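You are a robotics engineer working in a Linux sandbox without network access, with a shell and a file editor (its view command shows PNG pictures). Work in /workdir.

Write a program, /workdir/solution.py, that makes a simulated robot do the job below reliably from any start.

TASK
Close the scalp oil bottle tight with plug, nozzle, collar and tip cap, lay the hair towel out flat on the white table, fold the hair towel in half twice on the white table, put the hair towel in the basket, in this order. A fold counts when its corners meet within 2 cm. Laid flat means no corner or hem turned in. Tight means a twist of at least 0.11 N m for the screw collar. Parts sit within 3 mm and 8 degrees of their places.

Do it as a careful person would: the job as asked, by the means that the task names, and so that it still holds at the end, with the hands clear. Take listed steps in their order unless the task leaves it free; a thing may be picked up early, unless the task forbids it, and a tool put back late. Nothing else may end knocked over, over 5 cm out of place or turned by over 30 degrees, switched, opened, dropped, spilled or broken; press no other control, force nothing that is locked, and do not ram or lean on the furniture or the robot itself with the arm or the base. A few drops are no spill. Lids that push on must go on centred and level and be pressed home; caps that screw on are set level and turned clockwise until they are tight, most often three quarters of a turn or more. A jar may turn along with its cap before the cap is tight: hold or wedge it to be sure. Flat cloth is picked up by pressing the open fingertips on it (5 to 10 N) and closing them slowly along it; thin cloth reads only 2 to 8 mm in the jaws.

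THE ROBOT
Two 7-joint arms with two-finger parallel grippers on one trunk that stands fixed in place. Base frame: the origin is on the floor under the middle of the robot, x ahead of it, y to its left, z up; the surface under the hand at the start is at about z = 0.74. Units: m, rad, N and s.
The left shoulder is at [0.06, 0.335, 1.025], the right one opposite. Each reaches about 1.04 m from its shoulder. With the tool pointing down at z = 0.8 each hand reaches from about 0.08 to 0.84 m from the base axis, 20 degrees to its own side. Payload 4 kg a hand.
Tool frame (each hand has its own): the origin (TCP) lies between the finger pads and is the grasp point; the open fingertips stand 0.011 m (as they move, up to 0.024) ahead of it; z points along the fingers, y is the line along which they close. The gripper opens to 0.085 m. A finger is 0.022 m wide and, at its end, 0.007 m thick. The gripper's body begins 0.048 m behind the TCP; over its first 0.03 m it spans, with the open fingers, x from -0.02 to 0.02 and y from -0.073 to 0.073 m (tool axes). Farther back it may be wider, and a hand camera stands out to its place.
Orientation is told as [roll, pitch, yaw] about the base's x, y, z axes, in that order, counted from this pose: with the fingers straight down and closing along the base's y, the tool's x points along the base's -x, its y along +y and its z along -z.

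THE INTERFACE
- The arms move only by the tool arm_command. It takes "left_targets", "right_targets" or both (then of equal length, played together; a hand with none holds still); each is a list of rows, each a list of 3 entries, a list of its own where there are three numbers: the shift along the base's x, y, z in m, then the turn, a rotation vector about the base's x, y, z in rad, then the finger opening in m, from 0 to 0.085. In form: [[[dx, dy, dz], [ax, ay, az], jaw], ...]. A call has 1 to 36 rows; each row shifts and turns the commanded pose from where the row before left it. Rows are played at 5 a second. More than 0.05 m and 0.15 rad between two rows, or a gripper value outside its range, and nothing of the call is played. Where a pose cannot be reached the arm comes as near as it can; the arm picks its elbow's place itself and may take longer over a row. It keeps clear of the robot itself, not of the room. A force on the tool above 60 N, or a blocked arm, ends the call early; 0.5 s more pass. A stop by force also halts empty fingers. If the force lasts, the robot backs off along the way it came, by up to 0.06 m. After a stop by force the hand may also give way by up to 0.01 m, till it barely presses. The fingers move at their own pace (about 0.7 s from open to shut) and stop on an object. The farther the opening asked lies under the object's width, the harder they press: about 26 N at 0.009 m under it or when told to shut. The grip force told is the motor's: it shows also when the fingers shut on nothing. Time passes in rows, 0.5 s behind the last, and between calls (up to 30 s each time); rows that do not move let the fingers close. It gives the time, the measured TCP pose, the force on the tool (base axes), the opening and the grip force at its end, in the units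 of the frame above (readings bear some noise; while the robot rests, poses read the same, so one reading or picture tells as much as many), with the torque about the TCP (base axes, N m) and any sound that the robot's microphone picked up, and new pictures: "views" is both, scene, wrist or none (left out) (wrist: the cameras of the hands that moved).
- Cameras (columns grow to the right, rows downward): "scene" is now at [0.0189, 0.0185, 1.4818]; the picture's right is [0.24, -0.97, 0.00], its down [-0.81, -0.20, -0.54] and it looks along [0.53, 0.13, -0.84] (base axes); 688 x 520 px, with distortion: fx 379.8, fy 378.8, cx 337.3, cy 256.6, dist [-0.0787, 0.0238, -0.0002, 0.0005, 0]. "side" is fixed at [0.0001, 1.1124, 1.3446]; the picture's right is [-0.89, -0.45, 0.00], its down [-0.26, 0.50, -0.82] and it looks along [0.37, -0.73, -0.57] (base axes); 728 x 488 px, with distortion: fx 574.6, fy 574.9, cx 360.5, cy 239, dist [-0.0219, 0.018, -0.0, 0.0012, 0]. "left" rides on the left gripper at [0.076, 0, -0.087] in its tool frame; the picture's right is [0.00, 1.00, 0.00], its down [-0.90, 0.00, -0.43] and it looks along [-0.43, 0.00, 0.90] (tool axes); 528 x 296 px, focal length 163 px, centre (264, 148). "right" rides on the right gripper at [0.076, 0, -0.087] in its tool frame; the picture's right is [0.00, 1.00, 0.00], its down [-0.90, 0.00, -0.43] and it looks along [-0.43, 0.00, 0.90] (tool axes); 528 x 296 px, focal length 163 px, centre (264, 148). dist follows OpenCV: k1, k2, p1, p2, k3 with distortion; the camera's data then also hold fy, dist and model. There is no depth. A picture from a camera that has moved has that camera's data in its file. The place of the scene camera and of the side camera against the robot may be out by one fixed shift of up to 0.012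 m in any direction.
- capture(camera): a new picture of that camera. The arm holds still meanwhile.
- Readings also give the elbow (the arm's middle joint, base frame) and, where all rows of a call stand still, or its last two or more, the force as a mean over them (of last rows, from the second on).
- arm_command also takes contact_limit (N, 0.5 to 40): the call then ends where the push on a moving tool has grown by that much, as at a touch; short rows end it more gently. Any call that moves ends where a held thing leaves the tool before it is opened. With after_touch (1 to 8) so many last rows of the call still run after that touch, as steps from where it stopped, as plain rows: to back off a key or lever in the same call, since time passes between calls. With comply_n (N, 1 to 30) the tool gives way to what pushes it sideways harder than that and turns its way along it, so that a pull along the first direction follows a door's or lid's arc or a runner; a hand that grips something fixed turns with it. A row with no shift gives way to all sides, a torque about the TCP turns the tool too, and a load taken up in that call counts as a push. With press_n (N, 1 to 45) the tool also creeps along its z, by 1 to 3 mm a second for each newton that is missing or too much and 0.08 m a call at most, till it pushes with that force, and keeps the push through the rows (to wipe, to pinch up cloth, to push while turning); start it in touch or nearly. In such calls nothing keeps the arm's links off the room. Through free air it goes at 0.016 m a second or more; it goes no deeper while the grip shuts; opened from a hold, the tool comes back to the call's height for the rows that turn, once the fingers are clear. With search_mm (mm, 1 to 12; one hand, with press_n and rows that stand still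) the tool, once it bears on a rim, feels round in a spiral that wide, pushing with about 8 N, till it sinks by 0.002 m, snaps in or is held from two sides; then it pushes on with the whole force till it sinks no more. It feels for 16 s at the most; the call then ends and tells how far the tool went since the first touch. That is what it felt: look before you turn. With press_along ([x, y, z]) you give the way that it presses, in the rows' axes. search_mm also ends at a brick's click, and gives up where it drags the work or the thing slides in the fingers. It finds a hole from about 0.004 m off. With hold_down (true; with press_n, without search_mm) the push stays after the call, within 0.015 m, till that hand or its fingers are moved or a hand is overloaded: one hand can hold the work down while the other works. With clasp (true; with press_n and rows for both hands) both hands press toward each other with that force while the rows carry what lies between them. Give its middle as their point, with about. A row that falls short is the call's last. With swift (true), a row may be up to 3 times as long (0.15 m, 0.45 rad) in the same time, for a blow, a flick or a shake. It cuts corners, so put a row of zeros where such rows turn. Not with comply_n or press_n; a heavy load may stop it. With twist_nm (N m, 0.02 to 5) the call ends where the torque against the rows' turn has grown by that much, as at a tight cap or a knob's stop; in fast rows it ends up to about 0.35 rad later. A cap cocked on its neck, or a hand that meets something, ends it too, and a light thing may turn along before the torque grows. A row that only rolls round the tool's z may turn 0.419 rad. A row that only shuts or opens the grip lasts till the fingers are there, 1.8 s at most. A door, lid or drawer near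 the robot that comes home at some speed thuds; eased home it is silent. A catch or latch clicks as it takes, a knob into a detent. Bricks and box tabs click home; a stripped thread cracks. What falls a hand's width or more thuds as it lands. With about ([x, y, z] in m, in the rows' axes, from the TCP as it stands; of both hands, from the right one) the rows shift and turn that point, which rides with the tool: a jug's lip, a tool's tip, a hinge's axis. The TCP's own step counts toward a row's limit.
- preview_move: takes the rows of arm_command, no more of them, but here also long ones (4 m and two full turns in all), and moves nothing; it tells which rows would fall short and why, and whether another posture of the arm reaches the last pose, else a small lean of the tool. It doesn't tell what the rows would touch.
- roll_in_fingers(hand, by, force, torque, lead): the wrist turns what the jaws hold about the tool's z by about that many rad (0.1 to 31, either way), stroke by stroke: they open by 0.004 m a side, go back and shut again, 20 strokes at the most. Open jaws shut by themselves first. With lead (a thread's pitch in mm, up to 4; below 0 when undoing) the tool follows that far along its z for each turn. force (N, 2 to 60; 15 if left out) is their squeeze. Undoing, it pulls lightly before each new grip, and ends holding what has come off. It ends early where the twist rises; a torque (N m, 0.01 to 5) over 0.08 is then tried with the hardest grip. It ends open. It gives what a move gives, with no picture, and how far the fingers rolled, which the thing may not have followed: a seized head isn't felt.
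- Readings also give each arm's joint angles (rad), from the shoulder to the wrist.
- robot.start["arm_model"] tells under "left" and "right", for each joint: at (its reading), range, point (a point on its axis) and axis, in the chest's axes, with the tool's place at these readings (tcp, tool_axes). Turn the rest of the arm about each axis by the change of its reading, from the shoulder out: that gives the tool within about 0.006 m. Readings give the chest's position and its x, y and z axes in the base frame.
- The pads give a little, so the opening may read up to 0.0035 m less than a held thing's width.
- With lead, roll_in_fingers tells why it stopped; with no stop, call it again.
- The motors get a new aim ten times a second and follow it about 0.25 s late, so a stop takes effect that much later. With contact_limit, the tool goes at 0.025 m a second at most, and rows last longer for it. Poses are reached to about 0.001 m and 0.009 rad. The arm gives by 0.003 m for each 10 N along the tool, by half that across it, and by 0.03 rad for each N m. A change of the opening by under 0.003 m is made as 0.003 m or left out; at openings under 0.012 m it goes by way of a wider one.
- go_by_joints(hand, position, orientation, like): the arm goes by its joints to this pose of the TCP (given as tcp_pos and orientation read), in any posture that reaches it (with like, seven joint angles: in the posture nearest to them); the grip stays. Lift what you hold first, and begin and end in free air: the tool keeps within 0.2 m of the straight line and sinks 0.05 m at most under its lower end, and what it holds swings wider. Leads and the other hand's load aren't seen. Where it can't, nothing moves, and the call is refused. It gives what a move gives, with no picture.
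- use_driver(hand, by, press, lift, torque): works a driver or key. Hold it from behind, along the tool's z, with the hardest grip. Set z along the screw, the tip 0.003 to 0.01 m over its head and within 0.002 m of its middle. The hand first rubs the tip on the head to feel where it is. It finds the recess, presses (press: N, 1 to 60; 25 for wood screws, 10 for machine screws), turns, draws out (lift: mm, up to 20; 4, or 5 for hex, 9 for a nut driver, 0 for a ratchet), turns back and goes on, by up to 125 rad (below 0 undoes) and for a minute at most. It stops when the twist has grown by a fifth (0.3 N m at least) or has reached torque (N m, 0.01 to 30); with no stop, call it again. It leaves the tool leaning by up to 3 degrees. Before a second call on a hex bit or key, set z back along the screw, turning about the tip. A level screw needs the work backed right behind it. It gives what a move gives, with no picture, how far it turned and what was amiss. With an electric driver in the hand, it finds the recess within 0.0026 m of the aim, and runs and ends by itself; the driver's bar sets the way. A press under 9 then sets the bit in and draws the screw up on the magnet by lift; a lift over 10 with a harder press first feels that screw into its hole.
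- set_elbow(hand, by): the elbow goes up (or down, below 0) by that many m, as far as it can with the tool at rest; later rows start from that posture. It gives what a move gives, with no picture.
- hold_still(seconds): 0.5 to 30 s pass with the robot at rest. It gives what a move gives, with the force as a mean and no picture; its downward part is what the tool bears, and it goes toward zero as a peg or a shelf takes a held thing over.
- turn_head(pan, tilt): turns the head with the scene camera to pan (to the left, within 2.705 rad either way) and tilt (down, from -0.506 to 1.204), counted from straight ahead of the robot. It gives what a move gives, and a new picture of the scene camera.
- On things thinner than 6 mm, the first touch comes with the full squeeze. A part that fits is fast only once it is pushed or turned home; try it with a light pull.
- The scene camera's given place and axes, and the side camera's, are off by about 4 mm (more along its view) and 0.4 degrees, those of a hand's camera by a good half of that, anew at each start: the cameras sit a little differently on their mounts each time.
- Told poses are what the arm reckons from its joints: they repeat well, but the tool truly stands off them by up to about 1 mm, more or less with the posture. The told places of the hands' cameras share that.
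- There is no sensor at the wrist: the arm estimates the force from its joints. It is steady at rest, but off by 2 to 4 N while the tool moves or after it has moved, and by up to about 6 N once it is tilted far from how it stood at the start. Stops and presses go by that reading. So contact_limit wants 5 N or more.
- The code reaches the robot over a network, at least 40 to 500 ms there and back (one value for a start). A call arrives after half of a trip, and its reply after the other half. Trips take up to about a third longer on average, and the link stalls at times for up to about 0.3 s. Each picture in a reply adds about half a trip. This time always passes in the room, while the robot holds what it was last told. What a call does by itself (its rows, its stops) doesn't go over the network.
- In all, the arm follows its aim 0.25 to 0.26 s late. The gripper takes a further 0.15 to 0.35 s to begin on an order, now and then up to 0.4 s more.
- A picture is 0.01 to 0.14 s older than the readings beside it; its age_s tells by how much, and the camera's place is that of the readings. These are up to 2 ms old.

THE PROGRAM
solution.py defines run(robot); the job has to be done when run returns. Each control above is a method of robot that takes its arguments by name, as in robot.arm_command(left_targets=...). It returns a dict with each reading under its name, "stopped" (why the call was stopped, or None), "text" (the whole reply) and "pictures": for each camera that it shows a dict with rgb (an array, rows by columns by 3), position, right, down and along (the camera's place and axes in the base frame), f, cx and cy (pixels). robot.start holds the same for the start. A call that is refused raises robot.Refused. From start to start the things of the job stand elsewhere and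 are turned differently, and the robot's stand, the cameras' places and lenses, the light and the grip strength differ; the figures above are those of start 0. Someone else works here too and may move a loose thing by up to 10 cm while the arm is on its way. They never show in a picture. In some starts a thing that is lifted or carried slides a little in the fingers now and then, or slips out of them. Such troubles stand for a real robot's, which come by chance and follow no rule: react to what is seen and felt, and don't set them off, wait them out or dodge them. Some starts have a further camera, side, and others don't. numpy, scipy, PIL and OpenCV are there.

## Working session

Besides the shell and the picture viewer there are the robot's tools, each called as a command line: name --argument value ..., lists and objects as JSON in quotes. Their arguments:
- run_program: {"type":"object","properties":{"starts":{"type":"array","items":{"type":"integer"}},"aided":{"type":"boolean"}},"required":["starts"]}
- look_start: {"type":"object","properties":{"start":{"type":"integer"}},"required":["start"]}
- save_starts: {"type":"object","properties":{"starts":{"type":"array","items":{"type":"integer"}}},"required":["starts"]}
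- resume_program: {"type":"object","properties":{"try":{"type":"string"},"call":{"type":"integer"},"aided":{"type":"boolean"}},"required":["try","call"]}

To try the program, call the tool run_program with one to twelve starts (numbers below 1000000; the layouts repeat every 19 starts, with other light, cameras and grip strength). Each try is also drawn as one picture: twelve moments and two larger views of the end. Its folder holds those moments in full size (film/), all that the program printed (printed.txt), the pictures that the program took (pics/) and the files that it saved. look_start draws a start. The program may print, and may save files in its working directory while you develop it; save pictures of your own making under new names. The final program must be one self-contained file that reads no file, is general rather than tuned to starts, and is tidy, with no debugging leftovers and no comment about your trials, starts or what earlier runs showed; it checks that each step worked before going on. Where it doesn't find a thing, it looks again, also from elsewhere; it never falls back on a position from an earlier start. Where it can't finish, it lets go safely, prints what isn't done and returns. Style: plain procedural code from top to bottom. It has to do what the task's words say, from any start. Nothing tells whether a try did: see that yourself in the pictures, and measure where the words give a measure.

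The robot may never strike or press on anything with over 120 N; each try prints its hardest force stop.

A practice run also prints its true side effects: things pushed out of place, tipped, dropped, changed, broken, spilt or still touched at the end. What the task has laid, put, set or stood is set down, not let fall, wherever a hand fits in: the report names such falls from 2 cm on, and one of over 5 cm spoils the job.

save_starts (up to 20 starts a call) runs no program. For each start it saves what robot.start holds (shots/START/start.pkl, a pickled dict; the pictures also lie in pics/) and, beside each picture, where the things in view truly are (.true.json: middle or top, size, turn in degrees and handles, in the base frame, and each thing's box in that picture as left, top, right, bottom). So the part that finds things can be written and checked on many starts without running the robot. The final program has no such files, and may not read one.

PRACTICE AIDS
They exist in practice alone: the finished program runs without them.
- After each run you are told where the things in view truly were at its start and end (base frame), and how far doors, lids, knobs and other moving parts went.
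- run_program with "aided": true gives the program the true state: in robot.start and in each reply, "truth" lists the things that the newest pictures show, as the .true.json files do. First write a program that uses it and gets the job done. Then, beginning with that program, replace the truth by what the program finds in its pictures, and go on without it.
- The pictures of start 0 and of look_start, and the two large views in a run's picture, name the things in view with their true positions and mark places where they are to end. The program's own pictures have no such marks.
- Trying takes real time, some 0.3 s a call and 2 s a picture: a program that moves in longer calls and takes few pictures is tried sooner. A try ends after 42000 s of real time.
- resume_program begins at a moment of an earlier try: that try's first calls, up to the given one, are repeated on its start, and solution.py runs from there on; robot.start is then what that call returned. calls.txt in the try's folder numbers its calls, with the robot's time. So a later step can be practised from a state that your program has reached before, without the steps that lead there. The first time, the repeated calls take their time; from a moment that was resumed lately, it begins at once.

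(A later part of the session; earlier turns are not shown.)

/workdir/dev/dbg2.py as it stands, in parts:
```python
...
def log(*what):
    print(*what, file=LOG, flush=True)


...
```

run_program --starts '[135,136,137,138,139,140,141,142,143,144,145,146]' --aided true

```text
start 135: the program ran to its end; ended at 53 s after 21 calls; force stops 0; side effects: none; picture: runs/063_start135/film.png
truly, at the start (base frame, m): scalp oil bottle middle [0.469, 0.514, 0.794], turned -94.0 degrees; nozzle middle [0.397, 0.489, 0.763], turned -94.0 degrees; drip plug middle [0.401, 0.547, 0.753], turned -94.0 degrees; screw collar middle [0.336, 0.495, 0.753], turned -94.0 degrees; tip cap middle [0.341, 0.551, 0.752], turned -94.0 degrees; hair towel middle [0.479, 0.214, 0.766], its own corners [[0.546, 0.286, 0.743], [0.477, 0.228, 0.743], [0.348, 0.289, 0.743], [0.523, 0.166, 0.783]], 20% lying open; white table top [0.615, 0.222, 0.74], turned 90.0 degrees; towel basket top [0.445, -0.138, 0.744], turned -90.0 degrees; small yellow tray middle [0.409, 0.518, 0.745], turned -94.0 degrees; basket middle [0.445, -0.138, 0.762], turned -90.0 degrees; yellow t-shirt middle [0.672, 0.483, 0.772], its own corners (two of the hem, then the upper outer ends) [[0.751, 0.487, 0.741], [0.679, 0.479, 0.741], [0.623, 0.581, 0.741], [0.727, 0.406, 0.741]], the middle of its top edge [0.588, 0.506, 0.745], 21% lying open
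truly, at the end (base frame, m): scalp oil bottle middle [0.327, 0.392, 0.79], turned -95.0 degrees; nozzle middle [0.397, 0.489, 0.763], turned -94.0 degrees; drip plug middle [0.401, 0.547, 0.753], turned -94.0 degrees; screw collar middle [0.336, 0.495, 0.753], turned -94.0 degrees; tip cap middle [0.341, 0.551, 0.752], turned -94.0 degrees; hair towel middle [0.479, 0.214, 0.766], its own corners [[0.546, 0.286, 0.743], [0.477, 0.228, 0.743], [0.348, 0.289, 0.743], [0.523, 0.166, 0.783]], 20% lying open; towel basket top [0.445, -0.138, 0.744], turned -90.0 degrees; small yellow tray middle [0.409, 0.518, 0.745], turned -94.0 degrees; yellow t-shirt middle [0.672, 0.483, 0.772], its own corners (two of the hem, then the upper outer ends) [[0.751, 0.487, 0.741], [0.679, 0.479, 0.741], [0.623, 0.581, 0.741], [0.727, 0.406, 0.741]], the middle of its top edge [0.588, 0.506, 0.745], 21% lying open
Not done: close the bottle, lay the towel out flat, fold it twice, put it in the basket.

start 136: the program ran to its end; ended at 53 s after 21 calls; force stops 0; side effects: none; picture: runs/063_start136/film.png
truly, at the start (base frame, m): scalp oil bottle middle [0.544, 0.415, 0.794], turned -101.0 degrees; nozzle middle [0.47, 0.398, 0.763], turned -101.0 degrees; drip plug middle [0.48, 0.455, 0.753], turned -101.0 degrees; screw collar middle [0.409, 0.412, 0.753], turned -101.0 degrees; tip cap middle [0.421, 0.466, 0.752], turned -101.0 degrees; hair towel middle [0.529, 0.114, 0.766], its own corners [[0.596, 0.186, 0.743], [0.527, 0.128, 0.743], [0.398, 0.189, 0.743], [0.573, 0.066, 0.783]], 20% lying open; white table top [0.665, 0.122, 0.74], turned 90.0 degrees; towel basket top [0.495, -0.238, 0.744], turned -90.0 degrees; small yellow tray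 middle [0.485, 0.426, 0.745], turned -101.0 degrees; basket middle [0.495, -0.238, 0.762], turned -90.0 degrees
truly, at the end (base frame, m): scalp oil bottle middle [0.377, 0.284, 0.79], turned -101.0 degrees; nozzle middle [0.47, 0.398, 0.763], turned -101.0 degrees; drip plug middle [0.48, 0.455, 0.753], turned -101.0 degrees; screw collar middle [0.409, 0.412, 0.753], turned -101.0 degrees; tip cap middle [0.421, 0.466, 0.752], turned -101.0 degrees; hair towel middle [0.529, 0.114, 0.766], its own corners [[0.596, 0.186, 0.743], [0.527, 0.128, 0.743], [0.398, 0.189, 0.743], [0.573, 0.066, 0.783]], 20% lying open; white table top [0.665, 0.122, 0.74], turned 90.0 degrees; towel basket top [0.495, -0.238, 0.744], turned -90.0 degrees; small yellow tray middle [0.485, 0.426, 0.745], turned -101.0 degrees; yellow t-shirt middle [0.722, 0.383, 0.772], its own corners (two of the hem, then the upper outer ends) [[0.801, 0.388, 0.741], [0.729, 0.379, 0.741], [0.673, 0.481, 0.741], [0.777, 0.306, 0.741]], the middle of its top edge [0.638, 0.406, 0.745], 21% lying open
Not done: close the bottle, lay the towel out flat, fold it twice, put it in the basket.

start 137: the program ran to its end; ended at 52 s after 20 calls; force stops 0; side effects: none; picture: runs/063_start137/film.png
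truly, at the start (base frame, m): scalp oil bottle middle [0.519, 0.526, 0.794], turned -94.0 degrees; nozzle middle [0.446, 0.501, 0.763], turned -94.0 degrees; drip plug middle [0.451, 0.559, 0.753], turned -94.0 degrees; screw collar middle [0.385, 0.508, 0.753], turned -94.0 degrees; tip cap middle [0.391, 0.564, 0.752], turned -94.0 degrees; hair towel middle [0.529, 0.214, 0.766], its own corners [[0.596, 0.286, 0.743], [0.527, 0.228, 0.743], [0.398, 0.289, 0.743], [0.573, 0.166, 0.783]], 20% lying open; white table top [0.665, 0.222, 0.74], turned 90.0 degrees; towel basket top [0.495, -0.138, 0.744], turned -90.0 degrees; small yellow tray middle [0.459, 0.53, 0.745], turned -94.0 degrees; basket middle [0.495, -0.138, 0.762], turned -90.0 degrees; yellow t-shirt middle [0.722, 0.483, 0.772], its own corners (two of the hem, then the upper outer ends) [[0.801, 0.487, 0.741], [0.729, 0.479, 0.741], [0.673, 0.581, 0.741], [0.777, 0.406, 0.741]], the middle of its top edge [0.638, 0.506, 0.745], 21% lying open
truly, at the end (base frame, m): scalp oil bottle middle [0.382, 0.391, 0.79], turned -95.0 degrees; nozzle middle [0.446, 0.501, 0.763], turned -94.0 degrees; drip plug middle [0.451, 0.559, 0.753], turned -94.0 degrees; screw collar middle [0.385, 0.508, 0.753], turned -94.0 degrees; tip cap middle [0.391, 0.564, 0.752], turned -94.0 degrees; hair towel middle [0.529, 0.214, 0.766], its own corners [[0.596, 0.286, 0.743], [0.527, 0.228, 0.743], [0.398, 0.289, 0.743], [0.573, 0.166, 0.783]], 20% lying open; white table top [0.665, 0.222, 0.74], turned 90.0 degrees; towel basket top [0.495, -0.138, 0.744], turned -90.0 degrees; small yellow tray middle [0.459, 0.53, 0.745], turned -94.0 degrees; yellow t-shirt middle [0.722, 0.483, 0.772], its own corners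 (two of the hem, then the upper outer ends) [[0.801, 0.487, 0.741], [0.729, 0.479, 0.741], [0.673, 0.581, 0.741], [0.777, 0.406, 0.741]], the middle of its top edge [0.638, 0.506, 0.745], 21% lying open
Not done: close the bottle, lay the towel out flat, fold it twice, put it in the basket.

start 138: the program ran to its end; ended at 54 s after 24 calls; force stops 0; side effects: none; picture: runs/063_start138/film.png
truly, at the start (base frame, m): scalp oil bottle middle [0.56, 0.626, 0.794], turned -64.0 degrees; nozzle middle [0.51, 0.569, 0.763], turned -64.0 degrees; drip plug middle [0.485, 0.621, 0.753], turned -64.0 degrees; screw collar middle [0.453, 0.544, 0.753], turned -64.0 degrees; tip cap middle [0.431, 0.595, 0.752], turned -64.0 degrees; hair towel middle [0.579, 0.264, 0.766], its own corners [[0.646, 0.336, 0.743], [0.577, 0.278, 0.743], [0.448, 0.339, 0.743], [0.623, 0.216, 0.783]], 20% lying open; white table top [0.715, 0.272, 0.74], turned 90.0 degrees; towel basket top [0.545, -0.088, 0.744], turned -90.0 degrees; basket middle [0.545, -0.088, 0.762], turned -90.0 degrees; small yellow tray middle [0.506, 0.6, 0.745], turned -64.0 degrees; mini blender base middle [0.789, -0.003, 0.782], turned -90.0 degrees
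truly, at the end (base frame, m): scalp oil bottle middle [0.427, 0.439, 0.79], turned -64.0 degrees; nozzle middle [0.51, 0.569, 0.763], turned -64.0 degrees; drip plug middle [0.485, 0.621, 0.753], turned -64.0 degrees; screw collar middle [0.453, 0.544, 0.753], turned -64.0 degrees; tip cap middle [0.431, 0.595, 0.752], turned -64.0 degrees; hair towel middle [0.579, 0.264, 0.766], its own corners [[0.646, 0.336, 0.743], [0.577, 0.278, 0.743], [0.448, 0.339, 0.743], [0.623, 0.216, 0.783]], 20% lying open; white table top [0.715, 0.272, 0.74], turned 90.0 degrees; towel basket top [0.545, -0.088, 0.744], turned -90.0 degrees; small yellow tray middle [0.506, 0.6, 0.745], turned -64.0 degrees; yellow t-shirt middle [0.772, 0.533, 0.772], its own corners (two of the hem, then the upper outer ends) [[0.851, 0.538, 0.741], [0.779, 0.529, 0.741], [0.723, 0.631, 0.741], [0.827, 0.456, 0.741]], the middle of its top edge [0.688, 0.556, 0.745], 21% lying open
Not done: close the bottle, lay the towel out flat, fold it twice, put it in the basket.

start 139: the program ran to its end; ended at 60 s after 24 calls; force stops 0; side effects: none; picture: runs/063_start139/film.png
truly, at the start (base frame, m): scalp oil bottle middle [0.557, 0.481, 0.794], turned -91.0 degrees; nozzle middle [0.487, 0.452, 0.763], turned -91.0 degrees; drip plug middle [0.488, 0.51, 0.753], turned -91.0 degrees; screw collar middle [0.425, 0.455, 0.753], turned -91.0 degrees; tip cap middle [0.428, 0.511, 0.752], turned -91.0 degrees; hair towel middle [0.529, 0.164, 0.766], its own corners [[0.596, 0.236, 0.743], [0.527, 0.178, 0.743], [0.398, 0.239, 0.743], [0.573, 0.116, 0.783]], 20% lying open; white table top [0.665, 0.172, 0.74], turned 90.0 degrees; towel basket top [0.495,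 -0.188, 0.744], turned -90.0 degrees; basket middle [0.495, -0.188, 0.762], turned -90.0 degrees; small yellow tray middle [0.497, 0.482, 0.745], turned -91.0 degrees
truly, at the end (base frame, m): scalp oil bottle middle [0.376, 0.339, 0.79], turned -91.0 degrees; nozzle middle [0.487, 0.452, 0.763], turned -91.0 degrees; drip plug middle [0.488, 0.51, 0.753], turned -91.0 degrees; screw collar middle [0.425, 0.455, 0.753], turned -91.0 degrees; tip cap middle [0.428, 0.511, 0.752], turned -91.0 degrees; hair towel middle [0.529, 0.164, 0.766], its own corners [[0.596, 0.236, 0.743], [0.527, 0.178, 0.743], [0.398, 0.239, 0.743], [0.573, 0.116, 0.783]], 20% lying open; white table top [0.665, 0.172, 0.74], turned 90.0 degrees; towel basket top [0.495, -0.188, 0.744], turned -90.0 degrees; small yellow tray middle [0.497, 0.482, 0.745], turned -91.0 degrees; yellow t-shirt middle [0.722, 0.433, 0.772], its own corners (two of the hem, then the upper outer ends) [[0.801, 0.438, 0.741], [0.729, 0.429, 0.741], [0.673, 0.531, 0.741], [0.777, 0.356, 0.741]], the middle of its top edge [0.638, 0.456, 0.745], 21% lying open; leaflet middle [0.924, 0.412, 0.873], turned -90.0 degrees
Not done: close the bottle, lay the towel out flat, fold it twice, put it in the basket.

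start 140: the program ran to its end; ended at 53 s after 21 calls; force stops 0; side effects: none; picture: runs/063_start140/film.png
truly, at the start (base frame, m): scalp oil bottle middle [0.492, 0.481, 0.794], turned -86.0 degrees; nozzle middle [0.424, 0.446, 0.763], turned -86.0 degrees; drip plug middle [0.42, 0.503, 0.753], turned -86.0 degrees; screw collar middle [0.362, 0.443, 0.753], turned -86.0 degrees; tip cap middle [0.36, 0.499, 0.752], turned -86.0 degrees; hair towel middle [0.479, 0.164, 0.766], its own corners [[0.546, 0.236, 0.743], [0.477, 0.178, 0.743], [0.348, 0.239, 0.743], [0.523, 0.116, 0.783]], 20% lying open; white table top [0.615, 0.172, 0.74], turned 90.0 degrees; towel basket top [0.445, -0.188, 0.744], turned -90.0 degrees; small yellow tray middle [0.432, 0.476, 0.745], turned -86.0 degrees; basket middle [0.445, -0.188, 0.762], turned -90.0 degrees; yellow t-shirt middle [0.672, 0.433, 0.772], its own corners (two of the hem, then the upper outer ends) [[0.751, 0.437, 0.741], [0.679, 0.429, 0.741], [0.623, 0.531, 0.741], [0.727, 0.356, 0.741]], the middle of its top edge [0.588, 0.456, 0.745], 21% lying open; mini blender base middle [0.689, -0.103, 0.782], turned -90.0 degrees
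truly, at the end (base frame, m): scalp oil bottle middle [0.325, 0.342, 0.79], turned -85.0 degrees; nozzle middle [0.424, 0.446, 0.763], turned -86.0 degrees; drip plug middle [0.42, 0.503, 0.753], turned -86.0 degrees; screw collar middle [0.362, 0.443, 0.753], turned -86.0 degrees; tip cap middle [0.36, 0.499, 0.752], turned -86.0 degrees; hair towel middle [0.479, 0.164, 0.766], its own corners [[0.546, 0.236, 0.743], [0.477, 0.178, 0.743], [0.348, 0.239, 0.743], [0.523, 0.116, 0.783]], 20% lying open; white table top [0.615, 0.172, 0.74], turned 90.0 degrees; towel basket top [0.445, -0.188, 0.744], turned -90.0 degrees; small yellow tray middle [0.432, 0.476, 0.745], turned -86.0 degrees; yellow t-shirt middle [0.672, 0.433, 0.772], its own corners (two of the hem, then the upper outer ends) [[0.751, 0.437, 0.741], [0.679, 0.429, 0.741], [0.623, 0.531, 0.741], [0.727, 0.356, 0.741]], the middle of its top edge [0.588, 0.456, 0.745], 21% lying open
Not done: close the bottle, lay the towel out flat, fold it twice, put it in the basket.

start 141: the program ran to its end; ended at 52 s after 21 calls; force stops 0; side effects: none; picture: runs/063_start141/film.png
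truly, at the start (base frame, m): scalp oil bottle middle [0.529, 0.418, 0.794], turned -103.0 degrees; nozzle middle [0.454, 0.404, 0.763], turned -103.0 degrees; drip plug middle [0.467, 0.46, 0.753], turned -103.0 degrees; screw collar middle [0.394, 0.419, 0.753], turned -103.0 degrees; tip cap middle [0.408, 0.473, 0.752], turned -103.0 degrees; hair towel middle [0.529, 0.114, 0.766], its own corners [[0.596, 0.186, 0.743], [0.527, 0.128, 0.743], [0.398, 0.189, 0.743], [0.573, 0.066, 0.783]], 20% lying open; white table top [0.665, 0.122, 0.74], turned 90.0 degrees; towel basket top [0.495, -0.238, 0.744], turned -90.0 degrees; small yellow tray middle [0.471, 0.431, 0.745], turned -103.0 degrees; yellow t-shirt middle [0.722, 0.383, 0.772], its own corners (two of the hem, then the upper outer ends) [[0.801, 0.388, 0.741], [0.729, 0.379, 0.741], [0.673, 0.481, 0.741], [0.777, 0.306, 0.741]], the middle of its top edge [0.638, 0.406, 0.745], 21% lying open; basket middle [0.495, -0.238, 0.762], turned -90.0 degrees
truly, at the end (base frame, m): scalp oil bottle middle [0.374, 0.291, 0.79], turned -104.0 degrees; nozzle middle [0.454, 0.404, 0.763], turned -103.0 degrees; drip plug middle [0.467, 0.46, 0.753], turned -103.0 degrees; screw collar middle [0.394, 0.419, 0.753], turned -103.0 degrees; tip cap middle [0.408, 0.473, 0.752], turned -103.0 degrees; hair towel middle [0.529, 0.114, 0.766], its own corners [[0.596, 0.186, 0.743], [0.527, 0.128, 0.743], [0.398, 0.189, 0.743], [0.573, 0.066, 0.783]], 20% lying open; white table top [0.665, 0.122, 0.74], turned 90.0 degrees; towel basket top [0.495, -0.238, 0.744], turned -90.0 degrees; small yellow tray middle [0.471, 0.431, 0.745], turned -103.0 degrees; yellow t-shirt middle [0.722, 0.383, 0.772], its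 own corners (two of the hem, then the upper outer ends) [[0.801, 0.388, 0.741], [0.729, 0.379, 0.741], [0.673, 0.481, 0.741], [0.777, 0.306, 0.741]], the middle of its top edge [0.638, 0.406, 0.745], 21% lying open
Not done: close the bottle, lay the towel out flat, fold it twice, put it in the basket.

start 142: the program ran to its end; ended at 54 s after 24 calls; force stops 0; side effects: none; picture: runs/063_start142/film.png
truly, at the start (base frame, m): scalp oil bottle middle [0.543, 0.455, 0.794], turned -75.0 degrees; nozzle middle [0.483, 0.408, 0.763], turned -75.0 degrees; drip plug middle [0.468, 0.464, 0.753], turned -75.0 degrees; screw collar middle [0.423, 0.394, 0.753], turned -75.0 degrees; tip cap middle [0.41, 0.449, 0.752], turned -75.0 degrees; hair towel middle [0.529, 0.114, 0.766], its own corners [[0.596, 0.186, 0.743], [0.527, 0.128, 0.743], [0.398, 0.189, 0.743], [0.573, 0.066, 0.783]], 20% lying open; white table top [0.665, 0.122, 0.74], turned 90.0 degrees; towel basket top [0.495, -0.238, 0.744], turned -90.0 degrees; small yellow tray middle [0.485, 0.44, 0.745], turned -75.0 degrees; yellow t-shirt middle [0.722, 0.383, 0.772], its own corners (two of the hem, then the upper outer ends) [[0.801, 0.387, 0.741], [0.729, 0.379, 0.741], [0.673, 0.481, 0.741], [0.777, 0.306, 0.741]], the middle of its top edge [0.638, 0.406, 0.745], 21% lying open; basket middle [0.495, -0.238, 0.762], turned -90.0 degrees
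truly, at the end (base frame, m): scalp oil bottle middle [0.377, 0.293, 0.79], turned -75.0 degrees; nozzle middle [0.483, 0.408, 0.763], turned -75.0 degrees; drip plug middle [0.468, 0.464, 0.753], turned -75.0 degrees; screw collar middle [0.423, 0.394, 0.753], turned -75.0 degrees; tip cap middle [0.41, 0.449, 0.752], turned -75.0 degrees; hair towel middle [0.529, 0.114, 0.766], its own corners [[0.596, 0.186, 0.743], [0.527, 0.128, 0.743], [0.398, 0.189, 0.743], [0.573, 0.066, 0.783]], 20% lying open; white table top [0.665, 0.122, 0.74], turned 90.0 degrees; towel basket top [0.495, -0.238, 0.744], turned -90.0 degrees; small yellow tray middle [0.485, 0.44, 0.745], turned -75.0 degrees; yellow t-shirt middle [0.722, 0.383, 0.772], its own corners (two of the hem, then the upper outer ends) [[0.801, 0.387, 0.741], [0.729, 0.379, 0.741], [0.673, 0.481, 0.741], [0.777, 0.306, 0.741]], the middle of its top edge [0.638, 0.406, 0.745], 21% lying open
Not done: close the bottle, lay the towel out flat, fold it twice, put it in the basket.

start 143: the program ran to its end; ended at 54 s after 23 calls; force stops 0; side effects: none; picture: runs/063_start143/film.png
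truly, at the start (base frame, m): scalp oil bottle middle [0.5, 0.528, 0.794], turned -98.0 degrees; nozzle middle [0.427, 0.508, 0.763], turned -98.0 degrees; drip plug middle [0.435, 0.566, 0.753], turned -98.0 degrees; screw collar middle [0.366, 0.519, 0.753], turned -98.0 degrees; tip cap middle [0.375, 0.574, 0.752], turned -98.0 degrees; hair towel middle [0.529, 0.214, 0.766], its own corners [[0.596, 0.286, 0.743], [0.527, 0.228, 0.743], [0.398, 0.289, 0.743], [0.573, 0.166, 0.783]], 20% lying open; towel basket top [0.495, -0.138, 0.744], turned -90.0 degrees; small yellow tray middle [0.441, 0.537, 0.745], turned -98.0 degrees; basket middle [0.495, -0.138, 0.762], turned -90.0 degrees
truly, at the end (base frame, m): scalp oil bottle middle [0.375, 0.392, 0.79], turned -98.0 degrees; nozzle middle [0.427, 0.508, 0.763], turned -98.0 degrees; drip plug middle [0.435, 0.566, 0.753], turned -98.0 degrees; screw collar middle [0.366, 0.519, 0.753], turned -98.0 degrees; tip cap middle [0.375, 0.574, 0.752], turned -98.0 degrees; hair towel middle [0.529, 0.214, 0.766], its own corners [[0.596, 0.286, 0.743], [0.527, 0.228, 0.743], [0.398, 0.289, 0.743], [0.573, 0.166, 0.783]], 20% lying open; towel basket top [0.495, -0.138, 0.744], turned -90.0 degrees; small yellow tray middle [0.441, 0.537, 0.745], turned -98.0 degrees; yellow t-shirt middle [0.722, 0.483, 0.772], its own corners (two of the hem, then the upper outer ends) [[0.801, 0.488, 0.741], [0.729, 0.479, 0.741], [0.673, 0.581, 0.741], [0.777, 0.406, 0.741]], the middle of its top edge [0.638, 0.506, 0.745], 21% lying open
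Not done: close the bottle, lay the towel out flat, fold it twice, put it in the basket.

start 144: the program ran to its end; ended at 51 s after 21 calls; force stops 0; side effects: none; picture: runs/063_start144/film.png
truly, at the start (base frame, m): scalp oil bottle middle [0.507, 0.348, 0.794], turned -103.0 degrees; nozzle middle [0.433, 0.334, 0.763], turned -103.0 degrees; drip plug middle [0.445, 0.39, 0.753], turned -103.0 degrees; screw collar middle [0.372, 0.349, 0.753], turned -103.0 degrees; tip cap middle [0.387, 0.404, 0.752], turned -103.0 degrees; hair towel middle [0.529, 0.064, 0.766], its own corners [[0.596, 0.136, 0.743], [0.527, 0.078, 0.743], [0.398, 0.139, 0.743], [0.573, 0.016, 0.783]], 20% lying open; white table top [0.665, 0.072, 0.74], turned 90.0 degrees; towel basket top [0.495, -0.288, 0.744], turned -90.0 degrees; small yellow tray middle [0.449, 0.361, 0.745], turned -103.0 degrees; yellow t-shirt middle [0.722, 0.333, 0.772], its own corners (two of the hem, then the upper outer ends) [[0.801, 0.338, 0.741], [0.729, 0.329, 0.741], [0.673, 0.431, 0.741], [0.777, 0.256, 0.741]], the middle of its top edge [0.638, 0.356, 0.745], 21% lying open
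truly, at the end (base frame, m): scalp oil bottle middle [0.374, 0.241, 0.79], turned -103.0 degrees; nozzle middle [0.433, 0.334, 0.763], turned -103.0 degrees; drip plug middle [0.445, 0.39, 0.753], turned -103.0 degrees; screw collar middle [0.372, 0.349, 0.753], turned -103.0 degrees; tip cap middle [0.387, 0.404, 0.752], turned -103.0 degrees; hair towel middle [0.529, 0.064, 0.766], its own corners [[0.596, 0.136, 0.743], [0.527, 0.078, 0.743], [0.398, 0.139, 0.743], [0.573, 0.016, 0.783]], 20% lying open; white table top [0.665, 0.072, 0.74], turned 90.0 degrees; small yellow tray middle [0.449, 0.361, 0.745], turned -103.0 degrees; yellow t-shirt middle [0.722, 0.333, 0.772], its own corners (two of the hem, then the upper outer ends) [[0.801, 0.338, 0.741], [0.729, 0.329, 0.741], [0.673, 0.431, 0.741], [0.777, 0.256, 0.741]], the middle of its top edge [0.638, 0.356, 0.745], 21% lying open
Not done: close the bottle, lay the towel out flat, fold it twice, put it in the basket.

start 145: the program ran to its end; ended at 60 s after 24 calls; force stops 0; side effects: none; picture: runs/063_start145/film.png
truly, at the start (base frame, m): scalp oil bottle middle [0.51, 0.457, 0.794], turned -82.0 degrees; nozzle middle [0.445, 0.418, 0.763], turned -82.0 degrees; drip plug middle [0.437, 0.475, 0.753], turned -82.0 degrees; screw collar middle [0.383, 0.411, 0.753], turned -82.0 degrees; tip cap middle [0.378, 0.467, 0.752], turned -82.0 degrees; hair towel middle [0.529, 0.114, 0.766], its own corners [[0.596, 0.186, 0.743], [0.527, 0.128, 0.743], [0.398, 0.189, 0.743], [0.573, 0.066, 0.783]], 20% lying open; white table top [0.665, 0.122, 0.74], turned 90.0 degrees; towel basket top [0.486, -0.233, 0.744], turned -91.0 degrees; small yellow tray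 middle [0.451, 0.449, 0.745], turned -82.0 degrees; yellow t-shirt middle [0.722, 0.383, 0.772], its own corners (two of the hem, then the upper outer ends) [[0.801, 0.387, 0.741], [0.729, 0.379, 0.741], [0.673, 0.481, 0.741], [0.777, 0.306, 0.741]], the middle of its top edge [0.638, 0.406, 0.745], 21% lying open; basket middle [0.486, -0.233, 0.762], turned -91.0 degrees
truly, at the end (base frame, m): scalp oil bottle middle [0.373, 0.295, 0.79], turned -82.0 degrees; nozzle middle [0.445, 0.418, 0.763], turned -82.0 degrees; drip plug middle [0.437, 0.475, 0.753], turned -82.0 degrees; screw collar middle [0.383, 0.411, 0.753], turned -82.0 degrees; tip cap middle [0.378, 0.467, 0.752], turned -82.0 degrees; hair towel middle [0.529, 0.114, 0.766], its own corners [[0.596, 0.186, 0.743], [0.527, 0.128, 0.743], [0.398, 0.189, 0.743], [0.573, 0.066, 0.783]], 20% lying open; towel basket top [0.486, -0.233, 0.744], turned -91.0 degrees; small yellow tray middle [0.451, 0.449, 0.745], turned -82.0 degrees; yellow t-shirt middle [0.722, 0.383, 0.772], its own corners (two of the hem, then the upper outer ends) [[0.801, 0.387, 0.741], [0.729, 0.379, 0.741], [0.673, 0.481, 0.741], [0.777, 0.306, 0.741]], the middle of its top edge [0.638, 0.406, 0.745], 21% lying open; leaflet middle [0.924, 0.362, 0.873], turned -90.0 degrees
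Not done: close the bottle, lay the towel out flat, fold it twice, put it in the basket.

start 146: the program ran to its end; ended at 52 s after 20 calls; force stops 0; side effects: none; picture: runs/063_start146/film.png
truly, at the start (base frame, m): scalp oil bottle middle [0.514, 0.553, 0.794], turned -80.0 degrees; nozzle middle [0.45, 0.511, 0.763], turned -80.0 degrees; drip plug middle [0.44, 0.568, 0.753], turned -80.0 degrees; screw collar middle [0.389, 0.502, 0.753], turned -80.0 degrees; tip cap middle [0.381, 0.557, 0.752], turned -80.0 degrees; hair towel middle [0.529, 0.214, 0.766], its own corners [[0.596, 0.286, 0.743], [0.527, 0.228, 0.743], [0.398, 0.289, 0.743], [0.573, 0.166, 0.783]], 20% lying open; towel basket top [0.484, -0.136, 0.744], turned -91.0 degrees; basket middle [0.484, -0.136, 0.762], turned -91.0 degrees; small yellow tray middle [0.455, 0.542, 0.745], turned -80.0 degrees
truly, at the end (base frame, m): scalp oil bottle middle [0.375, 0.391, 0.79], turned -80.0 degrees; nozzle middle [0.45, 0.511, 0.763], turned -80.0 degrees; drip plug middle [0.44, 0.568, 0.753], turned -80.0 degrees; screw collar middle [0.389, 0.502, 0.753], turned -80.0 degrees; tip cap middle [0.381, 0.557, 0.752], turned -80.0 degrees; hair towel middle [0.529, 0.214, 0.766], its own corners [[0.596, 0.286, 0.743], [0.527, 0.228, 0.743], [0.398, 0.289, 0.743], [0.573, 0.166, 0.783]], 20% lying open; white table top [0.665, 0.222, 0.74], turned 90.0 degrees; towel basket top [0.484, -0.136, 0.744], turned -91.0 degrees; small yellow tray middle [0.455, 0.542, 0.745], turned -80.0 degrees; yellow t-shirt middle [0.722, 0.483, 0.772], its own corners (two of the hem, then the upper outer ends) [[0.801, 0.488, 0.741], [0.729, 0.479, 0.741], [0.673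, 0.581, 0.741], [0.777, 0.406, 0.741]], the middle of its top edge [0.638, 0.506, 0.745], 21% lying open
Not done: close the bottle, lay the towel out flat, fold it twice, put it in the basket.
```

```bash
cd /workdir; for s in 135 136 137 138 139 140 141 142 143 144 145 146; do echo "== $s"; python3 - <<EOF
import re
last=None
for l in open('runs/063_start$s/log.txt'):
    if l.startswith(('SHORT','STOP','straight')): print(l[:150].strip())
    m=re.match(r'call (\S+) .* R (\[.*?\]) (\[.*?\]) elbow (\[.*?\])',l)
    if m:
        j=[round(v,1) for v in eval(m[3])]
        if j!=last: print(m[1],[round(v,2) for v in eval(m[2])],[round(v,2) for v in eval(m[3])],[round(v,2) for v in eval(m[4])])
        last=j
EOF
done
```

```text
== 135
0.0 [0.37, 0.04, 1.07, 0.0, 0.0, 0.0] [0.89, 0.41, 0.04, 1.26, -0.02, 1.47, 2.3] [0.17, -0.2, 1.41]
6.0 [0.5, -0.2, 1.14, -3.14, 0.01, -0.0] [0.72, 0.39, 0.73, 1.14, -0.27, 1.7, -0.06] [0.19, -0.23, 1.41]
STOP 30.4 stopped in row 2 (left hand): the force on the tool changed by as much as was asked; the commanded pose now lies on the row's line, as far a
42.0 [0.29, 0.3, 0.79, -1.92, 1.39, -0.51] [0.79, 1.46, -0.54, 1.94, 0.26, -1.54, 0.58] [0.36, -0.04, 1.07]
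44.8 [0.33, 0.39, 0.79, -1.92, 1.39, -0.51] [0.84, 1.45, -0.56, 1.65, 0.22, -1.27, 0.53] [0.34, -0.02, 1.08]
46.5 [0.33, 0.39, 0.79, -1.92, 1.39, -0.51] [0.84, 1.45, -0.56, 1.65, 0.21, -1.27, 0.53] [0.34, -0.02, 1.08]
51.1 [0.33, 0.39, 0.79, -1.93, 1.4, -0.51] [0.84, 1.46, -0.56, 1.65, 0.22, -1.28, 0.53] [0.34, -0.02, 1.08]
52.5 [0.29, 0.29, 0.8, -1.92, 1.4, -0.51] [0.78, 1.44, -0.54, 1.98, 0.27, -1.56, 0.58] [0.36, -0.04, 1.08]
== 136
0.0 [0.38, 0.02, 1.07, 0.0, 0.0, -0.0] [0.84, 0.38, 0.02, 1.3, -0.01, 1.46, 2.32] [0.17, -0.22, 1.42]
5.9 [0.5, -0.2, 1.14, -3.15, -0.0, -0.0] [0.71, 0.39, 0.72, 1.14, -0.26, 1.69, -0.07] [0.19, -0.23, 1.41]
STOP 29.5 stopped in row 2 (left hand): the force on the tool changed by as much as was asked; the commanded pose now lies on the row's line, as far a
42.1 [0.33, 0.2, 0.79, -2.04, 1.32, -0.67] [0.57, 1.57, -0.58, 2.16, 0.39, -1.75, 0.75] [0.42, -0.11, 1.03]
44.7 [0.37, 0.28, 0.79, -2.04, 1.32, -0.68] [0.61, 1.51, -0.64, 1.9, 0.3, -1.48, 0.68] [0.41, -0.1, 1.06]
53.1 [0.33, 0.19, 0.8, -2.04, 1.32, -0.67] [0.56, 1.55, -0.58, 2.2, 0.38, -1.77, 0.76] [0.42, -0.11, 1.04]
== 137
0.0 [0.37, 0.05, 1.04, 0.0, 0.0, 0.0] [0.89, 0.46, 0.0, 1.29, 0.0, 1.4, 2.26] [0.18, -0.19, 1.4]
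6.2 [0.5, -0.2, 1.14, -3.14, 0.0, -0.0] [0.71, 0.39, 0.71, 1.15, -0.25, 1.69, -0.07] [0.19, -0.23, 1.41]
STOP 31.4 stopped in row 3 (left hand): the force on the tool changed by as much as was asked; the commanded pose now lies on the row's line, as far a
43.2 [0.34, 0.3, 0.79, -1.99, 1.36, -0.6] [0.78, 1.43, -0.48, 1.87, 0.23, -1.5, 0.5] [0.36, -0.04, 1.09]
46.2 [0.38, 0.39, 0.79, -1.99, 1.36, -0.6] [0.83, 1.43, -0.5, 1.58, 0.19, -1.23, 0.46] [0.35, -0.03, 1.08]
51.8 [0.34, 0.29, 0.8, -1.99, 1.35, -0.6] [0.77, 1.41, -0.49, 1.92, 0.22, -1.52, 0.51] [0.36, -0.05, 1.1]
== 138
0.0 [0.46, 0.07, 1.02, -0.0, -0.0, -0.0] [0.82, 0.63, 0.06, 1.03, -0.03, 1.48, 2.37] [0.23, -0.15, 1.36]
5.9 [0.5, -0.2, 1.14, -3.14, 0.0, -0.0] [0.76, 0.4, 0.8, 1.15, -0.29, 1.7, -0.03] [0.19, -0.22, 1.41]
STOP 28.8 stopped in row 2 (left hand): the force on the tool changed by as much as was asked; the commanded pose now lies on the row's line, as far a
39.2 [0.38, 0.35, 0.79, -2.01, 1.34, -0.64] [0.81, 1.41, -0.46, 1.68, 0.18, -1.33, 0.43] [0.35, -0.03, 1.09]
41.7 [0.42, 0.43, 0.79, -2.01, 1.34, -0.64] [0.86, 1.46, -0.47, 1.34, 0.17, -1.05, 0.41] [0.34, -0.02, 1.07]
STOP 48.2 stopped in row 4 (right hand): the force on the tool changed by as much as was asked; the commanded pose now lies on the row's line, as far
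53.5 [0.38, 0.34, 0.8, -2.01, 1.34, -0.64] [0.8, 1.39, -0.46, 1.73, 0.18, -1.34, 0.44] [0.35, -0.04, 1.1]
== 139
0.0 [0.38, 0.0, 1.03, -0.0, 0.0, -0.0] [0.79, 0.37, -0.01, 1.44, 0.0, 1.33, 2.33] [0.17, -0.23, 1.42]
6.0 [0.5, -0.2, 1.14, -3.14, 0.01, -0.0] [0.69, 0.39, 0.68, 1.13, -0.25, 1.69, -0.08] [0.19, -0.23, 1.41]
STOP 28.3 stopped in row 2 (left hand): the force on the tool changed by as much as was asked; the commanded pose now lies on the row's line, as far a
39.7 [0.33, 0.25, 0.79, -2.0, 1.35, -0.62] [0.64, 1.51, -0.59, 2.02, 0.32, -1.6, 0.68] [0.4, -0.08, 1.05]
42.3 [0.37, 0.34, 0.79, -2.0, 1.35, -0.63] [0.69, 1.49, -0.64, 1.74, 0.27, -1.35, 0.63] [0.39, -0.07, 1.06]
STOP 54.8 stopped in row 3 (right hand): the force on the tool changed by as much as was asked; the commanded pose now lies on the row's line, as far
60.2 [0.33, 0.24, 0.8, -2.01, 1.35, -0.63] [0.64, 1.5, -0.59, 2.06, 0.32, -1.64, 0.68] [0.4, -0.08, 1.06]
== 140
0.0 [0.37, 0.04, 1.04, 0.0, 0.0, 0.0] [0.86, 0.43, -0.01, 1.33, 0.0, 1.38, 2.28] [0.18, -0.2, 1.41]
6.0 [0.5, -0.2, 1.14, -3.14, 0.0, 0.0] [0.7, 0.39, 0.7, 1.15, -0.25, 1.69, -0.07] [0.19, -0.23, 1.41]
11.4 [0.5, -0.2, 1.14, -3.14, 0.0, 0.0] [0.7, 0.39, 0.7, 1.15, -0.25, 1.69, -0.07] [0.19, -0.23, 1.41]
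STOP 29.8 stopped in row 2 (left hand): the force on the tool changed by as much as was asked; the commanded pose now lies on the row's line, as far a
42.0 [0.29, 0.25, 0.79, -1.95, 1.38, -0.55] [0.68, 1.54, -0.62, 2.08, 0.35, -1.66, 0.74] [0.39, -0.07, 1.04]
44.9 [0.32, 0.34, 0.79, -1.94, 1.38, -0.54] [0.71, 1.51, -0.67, 1.8, 0.29, -1.38, 0.68] [0.38, -0.06, 1.05]
53.0 [0.29, 0.24, 0.8, -1.94, 1.38, -0.54] [0.67, 1.52, -0.62, 2.11, 0.35, -1.67, 0.74] [0.39, -0.08, 1.05]
== 141
0.0 [0.38, 0.02, 1.08, 0.0, 0.0, 0.0] [0.84, 0.38, 0.02, 1.26, -0.01, 1.5, 2.32] [0.17, -0.22, 1.42]
6.0 [0.5, -0.2, 1.14, -3.14, 0.0, 0.0] [0.71, 0.39, 0.71, 1.14, -0.25, 1.7, -0.07] [0.19, -0.23, 1.41]
STOP 28.9 stopped in row 2 (left hand): the force on the tool changed by as much as was asked; the commanded pose now lies on the row's line, as far a
41.4 [0.33, 0.2, 0.79, -2.03, 1.33, -0.67] [0.56, 1.57, -0.6, 2.14, 0.39, -1.73, 0.77] [0.42, -0.11, 1.03]
44.0 [0.37, 0.29, 0.79, -2.04, 1.33, -0.66] [0.6, 1.51, -0.66, 1.89, 0.31, -1.45, 0.69] [0.41, -0.1, 1.05]
52.0 [0.33, 0.2, 0.8, -2.03, 1.33, -0.66] [0.55, 1.55, -0.6, 2.19, 0.39, -1.75, 0.78] [0.42, -0.11, 1.03]
== 142
0.0 [0.37, 0.04, 1.07, 0.0, 0.0, -0.0] [0.93, 0.43, 0.11, 1.23, -0.04, 1.48, 2.31] [0.17, -0.19, 1.41]
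5.9 [0.5, -0.2, 1.14, -3.14, 0.0, -0.0] [0.76, 0.4, 0.81, 1.15, -0.29, 1.7, -0.03] [0.19, -0.22, 1.41]
STOP 27.4 stopped in row 2 (left hand): the force on the tool changed by as much as was asked; the commanded pose now lies on the row's line, as far a
39.3 [0.33, 0.2, 0.79, -2.04, 1.32, -0.68] [0.58, 1.56, -0.59, 2.14, 0.37, -1.75, 0.75] [0.41, -0.1, 1.03]
41.8 [0.37, 0.29, 0.79, -2.04, 1.32, -0.67] [0.61, 1.51, -0.65, 1.88, 0.3, -1.46, 0.69] [0.41, -0.1, 1.05]
STOP 48.1 stopped in row 3 (right hand): the force on the tool changed by as much as was asked; the commanded pose now lies on the row's line, as far
53.5 [0.33, 0.2, 0.8, -2.04, 1.33, -0.67] [0.57, 1.54, -0.58, 2.18, 0.38, -1.76, 0.75] [0.42, -0.11, 1.04]
== 143
0.0 [0.37, 0.06, 1.09, 0.0, 0.0, 0.0] [0.91, 0.45, 0.04, 1.13, -0.02, 1.56, 2.26] [0.18, -0.19, 1.4]
6.0 [0.5, -0.2, 1.14, -3.14, 0.0, -0.0] [0.72, 0.39, 0.73, 1.15, -0.26, 1.69, -0.06] [0.19, -0.23, 1.41]
STOP 29.0 stopped in row 2 (left hand): the force on the tool changed by as much as was asked; the commanded pose now lies on the row's line, as far a
40.6 [0.34, 0.3, 0.79, -1.98, 1.36, -0.59] [0.77, 1.44, -0.52, 1.88, 0.23, -1.5, 0.54] [0.36, -0.05, 1.08]
43.5 [0.37, 0.39, 0.79, -1.98, 1.36, -0.59] [0.82, 1.44, -0.53, 1.58, 0.2, -1.23, 0.49] [0.35, -0.03, 1.08]
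STOP 47.7 stopped in row 3 (right hand): the force on the tool changed by as much as was asked; the commanded pose now lies on the row's line, as far
53.6 [0.33, 0.29, 0.8, -1.98, 1.36, -0.59] [0.76, 1.42, -0.51, 1.93, 0.23, -1.52, 0.53] [0.36, -0.05, 1.09]
== 144
0.0 [0.38, -0.03, 1.13, 0.0, 0.0, 0.0] [0.74, 0.29, -0.02, 1.26, 0.0, 1.59, 2.38] [0.15, -0.25, 1.43]
5.9 [0.5, -0.2, 1.14, -3.14, 0.0, -0.0] [0.67, 0.38, 0.64, 1.14, -0.23, 1.69, -0.09] [0.19, -0.24, 1.41]
35.4 [0.37, 0.08, 0.96, 3.99, 1.02, -0.55] [0.51, 0.53, -0.32, 2.53, -2.91, 1.02, 3.05] [0.25, -0.23, 1.39]
SHORT 35.4 right [0.327, 0.157, 0.788, -2.069, 1.303, -0.709] [0.039, -0.076, 0.17, 6.055, -0.281, 0.155] [0.511, 0.531, -0.319, 2.529, -2.913, 1.021,
44.0 [0.37, 0.2, 0.82, -0.86, 1.25, -0.68] [0.15, 1.92, -1.21, 2.17, -2.78, 1.33, -0.41] [0.46, -0.28, 0.89]
46.4 [0.37, 0.23, 0.79, -2.07, 1.3, -0.71] [0.22, 1.96, -1.13, 2.01, -2.62, 1.29, -1.75] [0.44, -0.25, 0.87]
50.7 [0.32, 0.15, 0.8, -2.07, 1.3, -0.71] [0.16, 1.96, -0.93, 2.3, -2.5, 1.57, -1.74] [0.45, -0.27, 0.87]
== 145
0.0 [0.38, 0.02, 1.06, 0.0, 0.0, 0.0] [0.89, 0.39, 0.08, 1.33, -0.03, 1.42, 2.34] [0.16, -0.21, 1.41]
5.9 [0.5, -0.2, 1.14, -3.14, 0.0, -0.0] [0.74, 0.4, 0.77, 1.14, -0.28, 1.7, -0.05] [0.19, -0.22, 1.41]
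10.6 [0.5, -0.2, 1.14, -3.14, 0.0, -0.0] [0.76, 0.4, 0.81, 1.14, -0.29, 1.7, -0.03] [0.19, -0.22, 1.41]
STOP 26.8 stopped in row 3 (left hand): the force on the tool changed by as much as was asked; the commanded pose now lies on the row's line, as far a
38.8 [0.33, 0.21, 0.79, -2.03, 1.33, -0.66] [0.58, 1.56, -0.58, 2.13, 0.38, -1.73, 0.74] [0.41, -0.1, 1.03]
41.5 [0.37, 0.29, 0.79, -2.04, 1.33, -0.67] [0.62, 1.5, -0.64, 1.87, 0.29, -1.45, 0.67] [0.4, -0.09, 1.06]
STOP 53.8 stopped in row 3 (right hand): the force on the tool changed by as much as was asked; the commanded pose now lies on the row's line, as far
59.5 [0.33, 0.2, 0.8, -2.04, 1.33, -0.66] [0.59, 1.53, -0.58, 2.18, 0.36, -1.76, 0.73] [0.41, -0.1, 1.04]
== 146
0.0 [0.38, 0.01, 1.02, 0.0, 0.0, 0.0] [0.82, 0.4, -0.01, 1.45, 0.0, 1.3, 2.32] [0.17, -0.22, 1.41]
6.0 [0.5, -0.2, 1.14, -3.14, 0.0, 0.0] [0.7, 0.39, 0.7, 1.14, -0.25, 1.69, -0.07] [0.19, -0.23, 1.41]
12.1 [0.5, -0.2, 1.14, -3.14, 0.0, 0.0] [0.7, 0.39, 0.7, 1.14, -0.25, 1.69, -0.07] [0.19, -0.23, 1.41]
STOP 31.2 stopped in row 2 (left hand): the force on the tool changed by as much as was asked; the commanded pose now lies on the row's line, as far a
43.4 [0.34, 0.3, 0.79, -1.98, 1.36, -0.59] [0.78, 1.43, -0.5, 1.89, 0.23, -1.51, 0.51] [0.36, -0.04, 1.08]
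46.3 [0.37, 0.39, 0.79, -1.98, 1.36, -0.58] [0.83, 1.44, -0.51, 1.59, 0.19, -1.24, 0.47] [0.35, -0.03, 1.08]
51.9 [0.33, 0.29, 0.8, -1.98, 1.36, -0.58] [0.78, 1.41, -0.49, 1.94, 0.22, -1.52, 0.51] [0.36, -0.04, 1.1]
```

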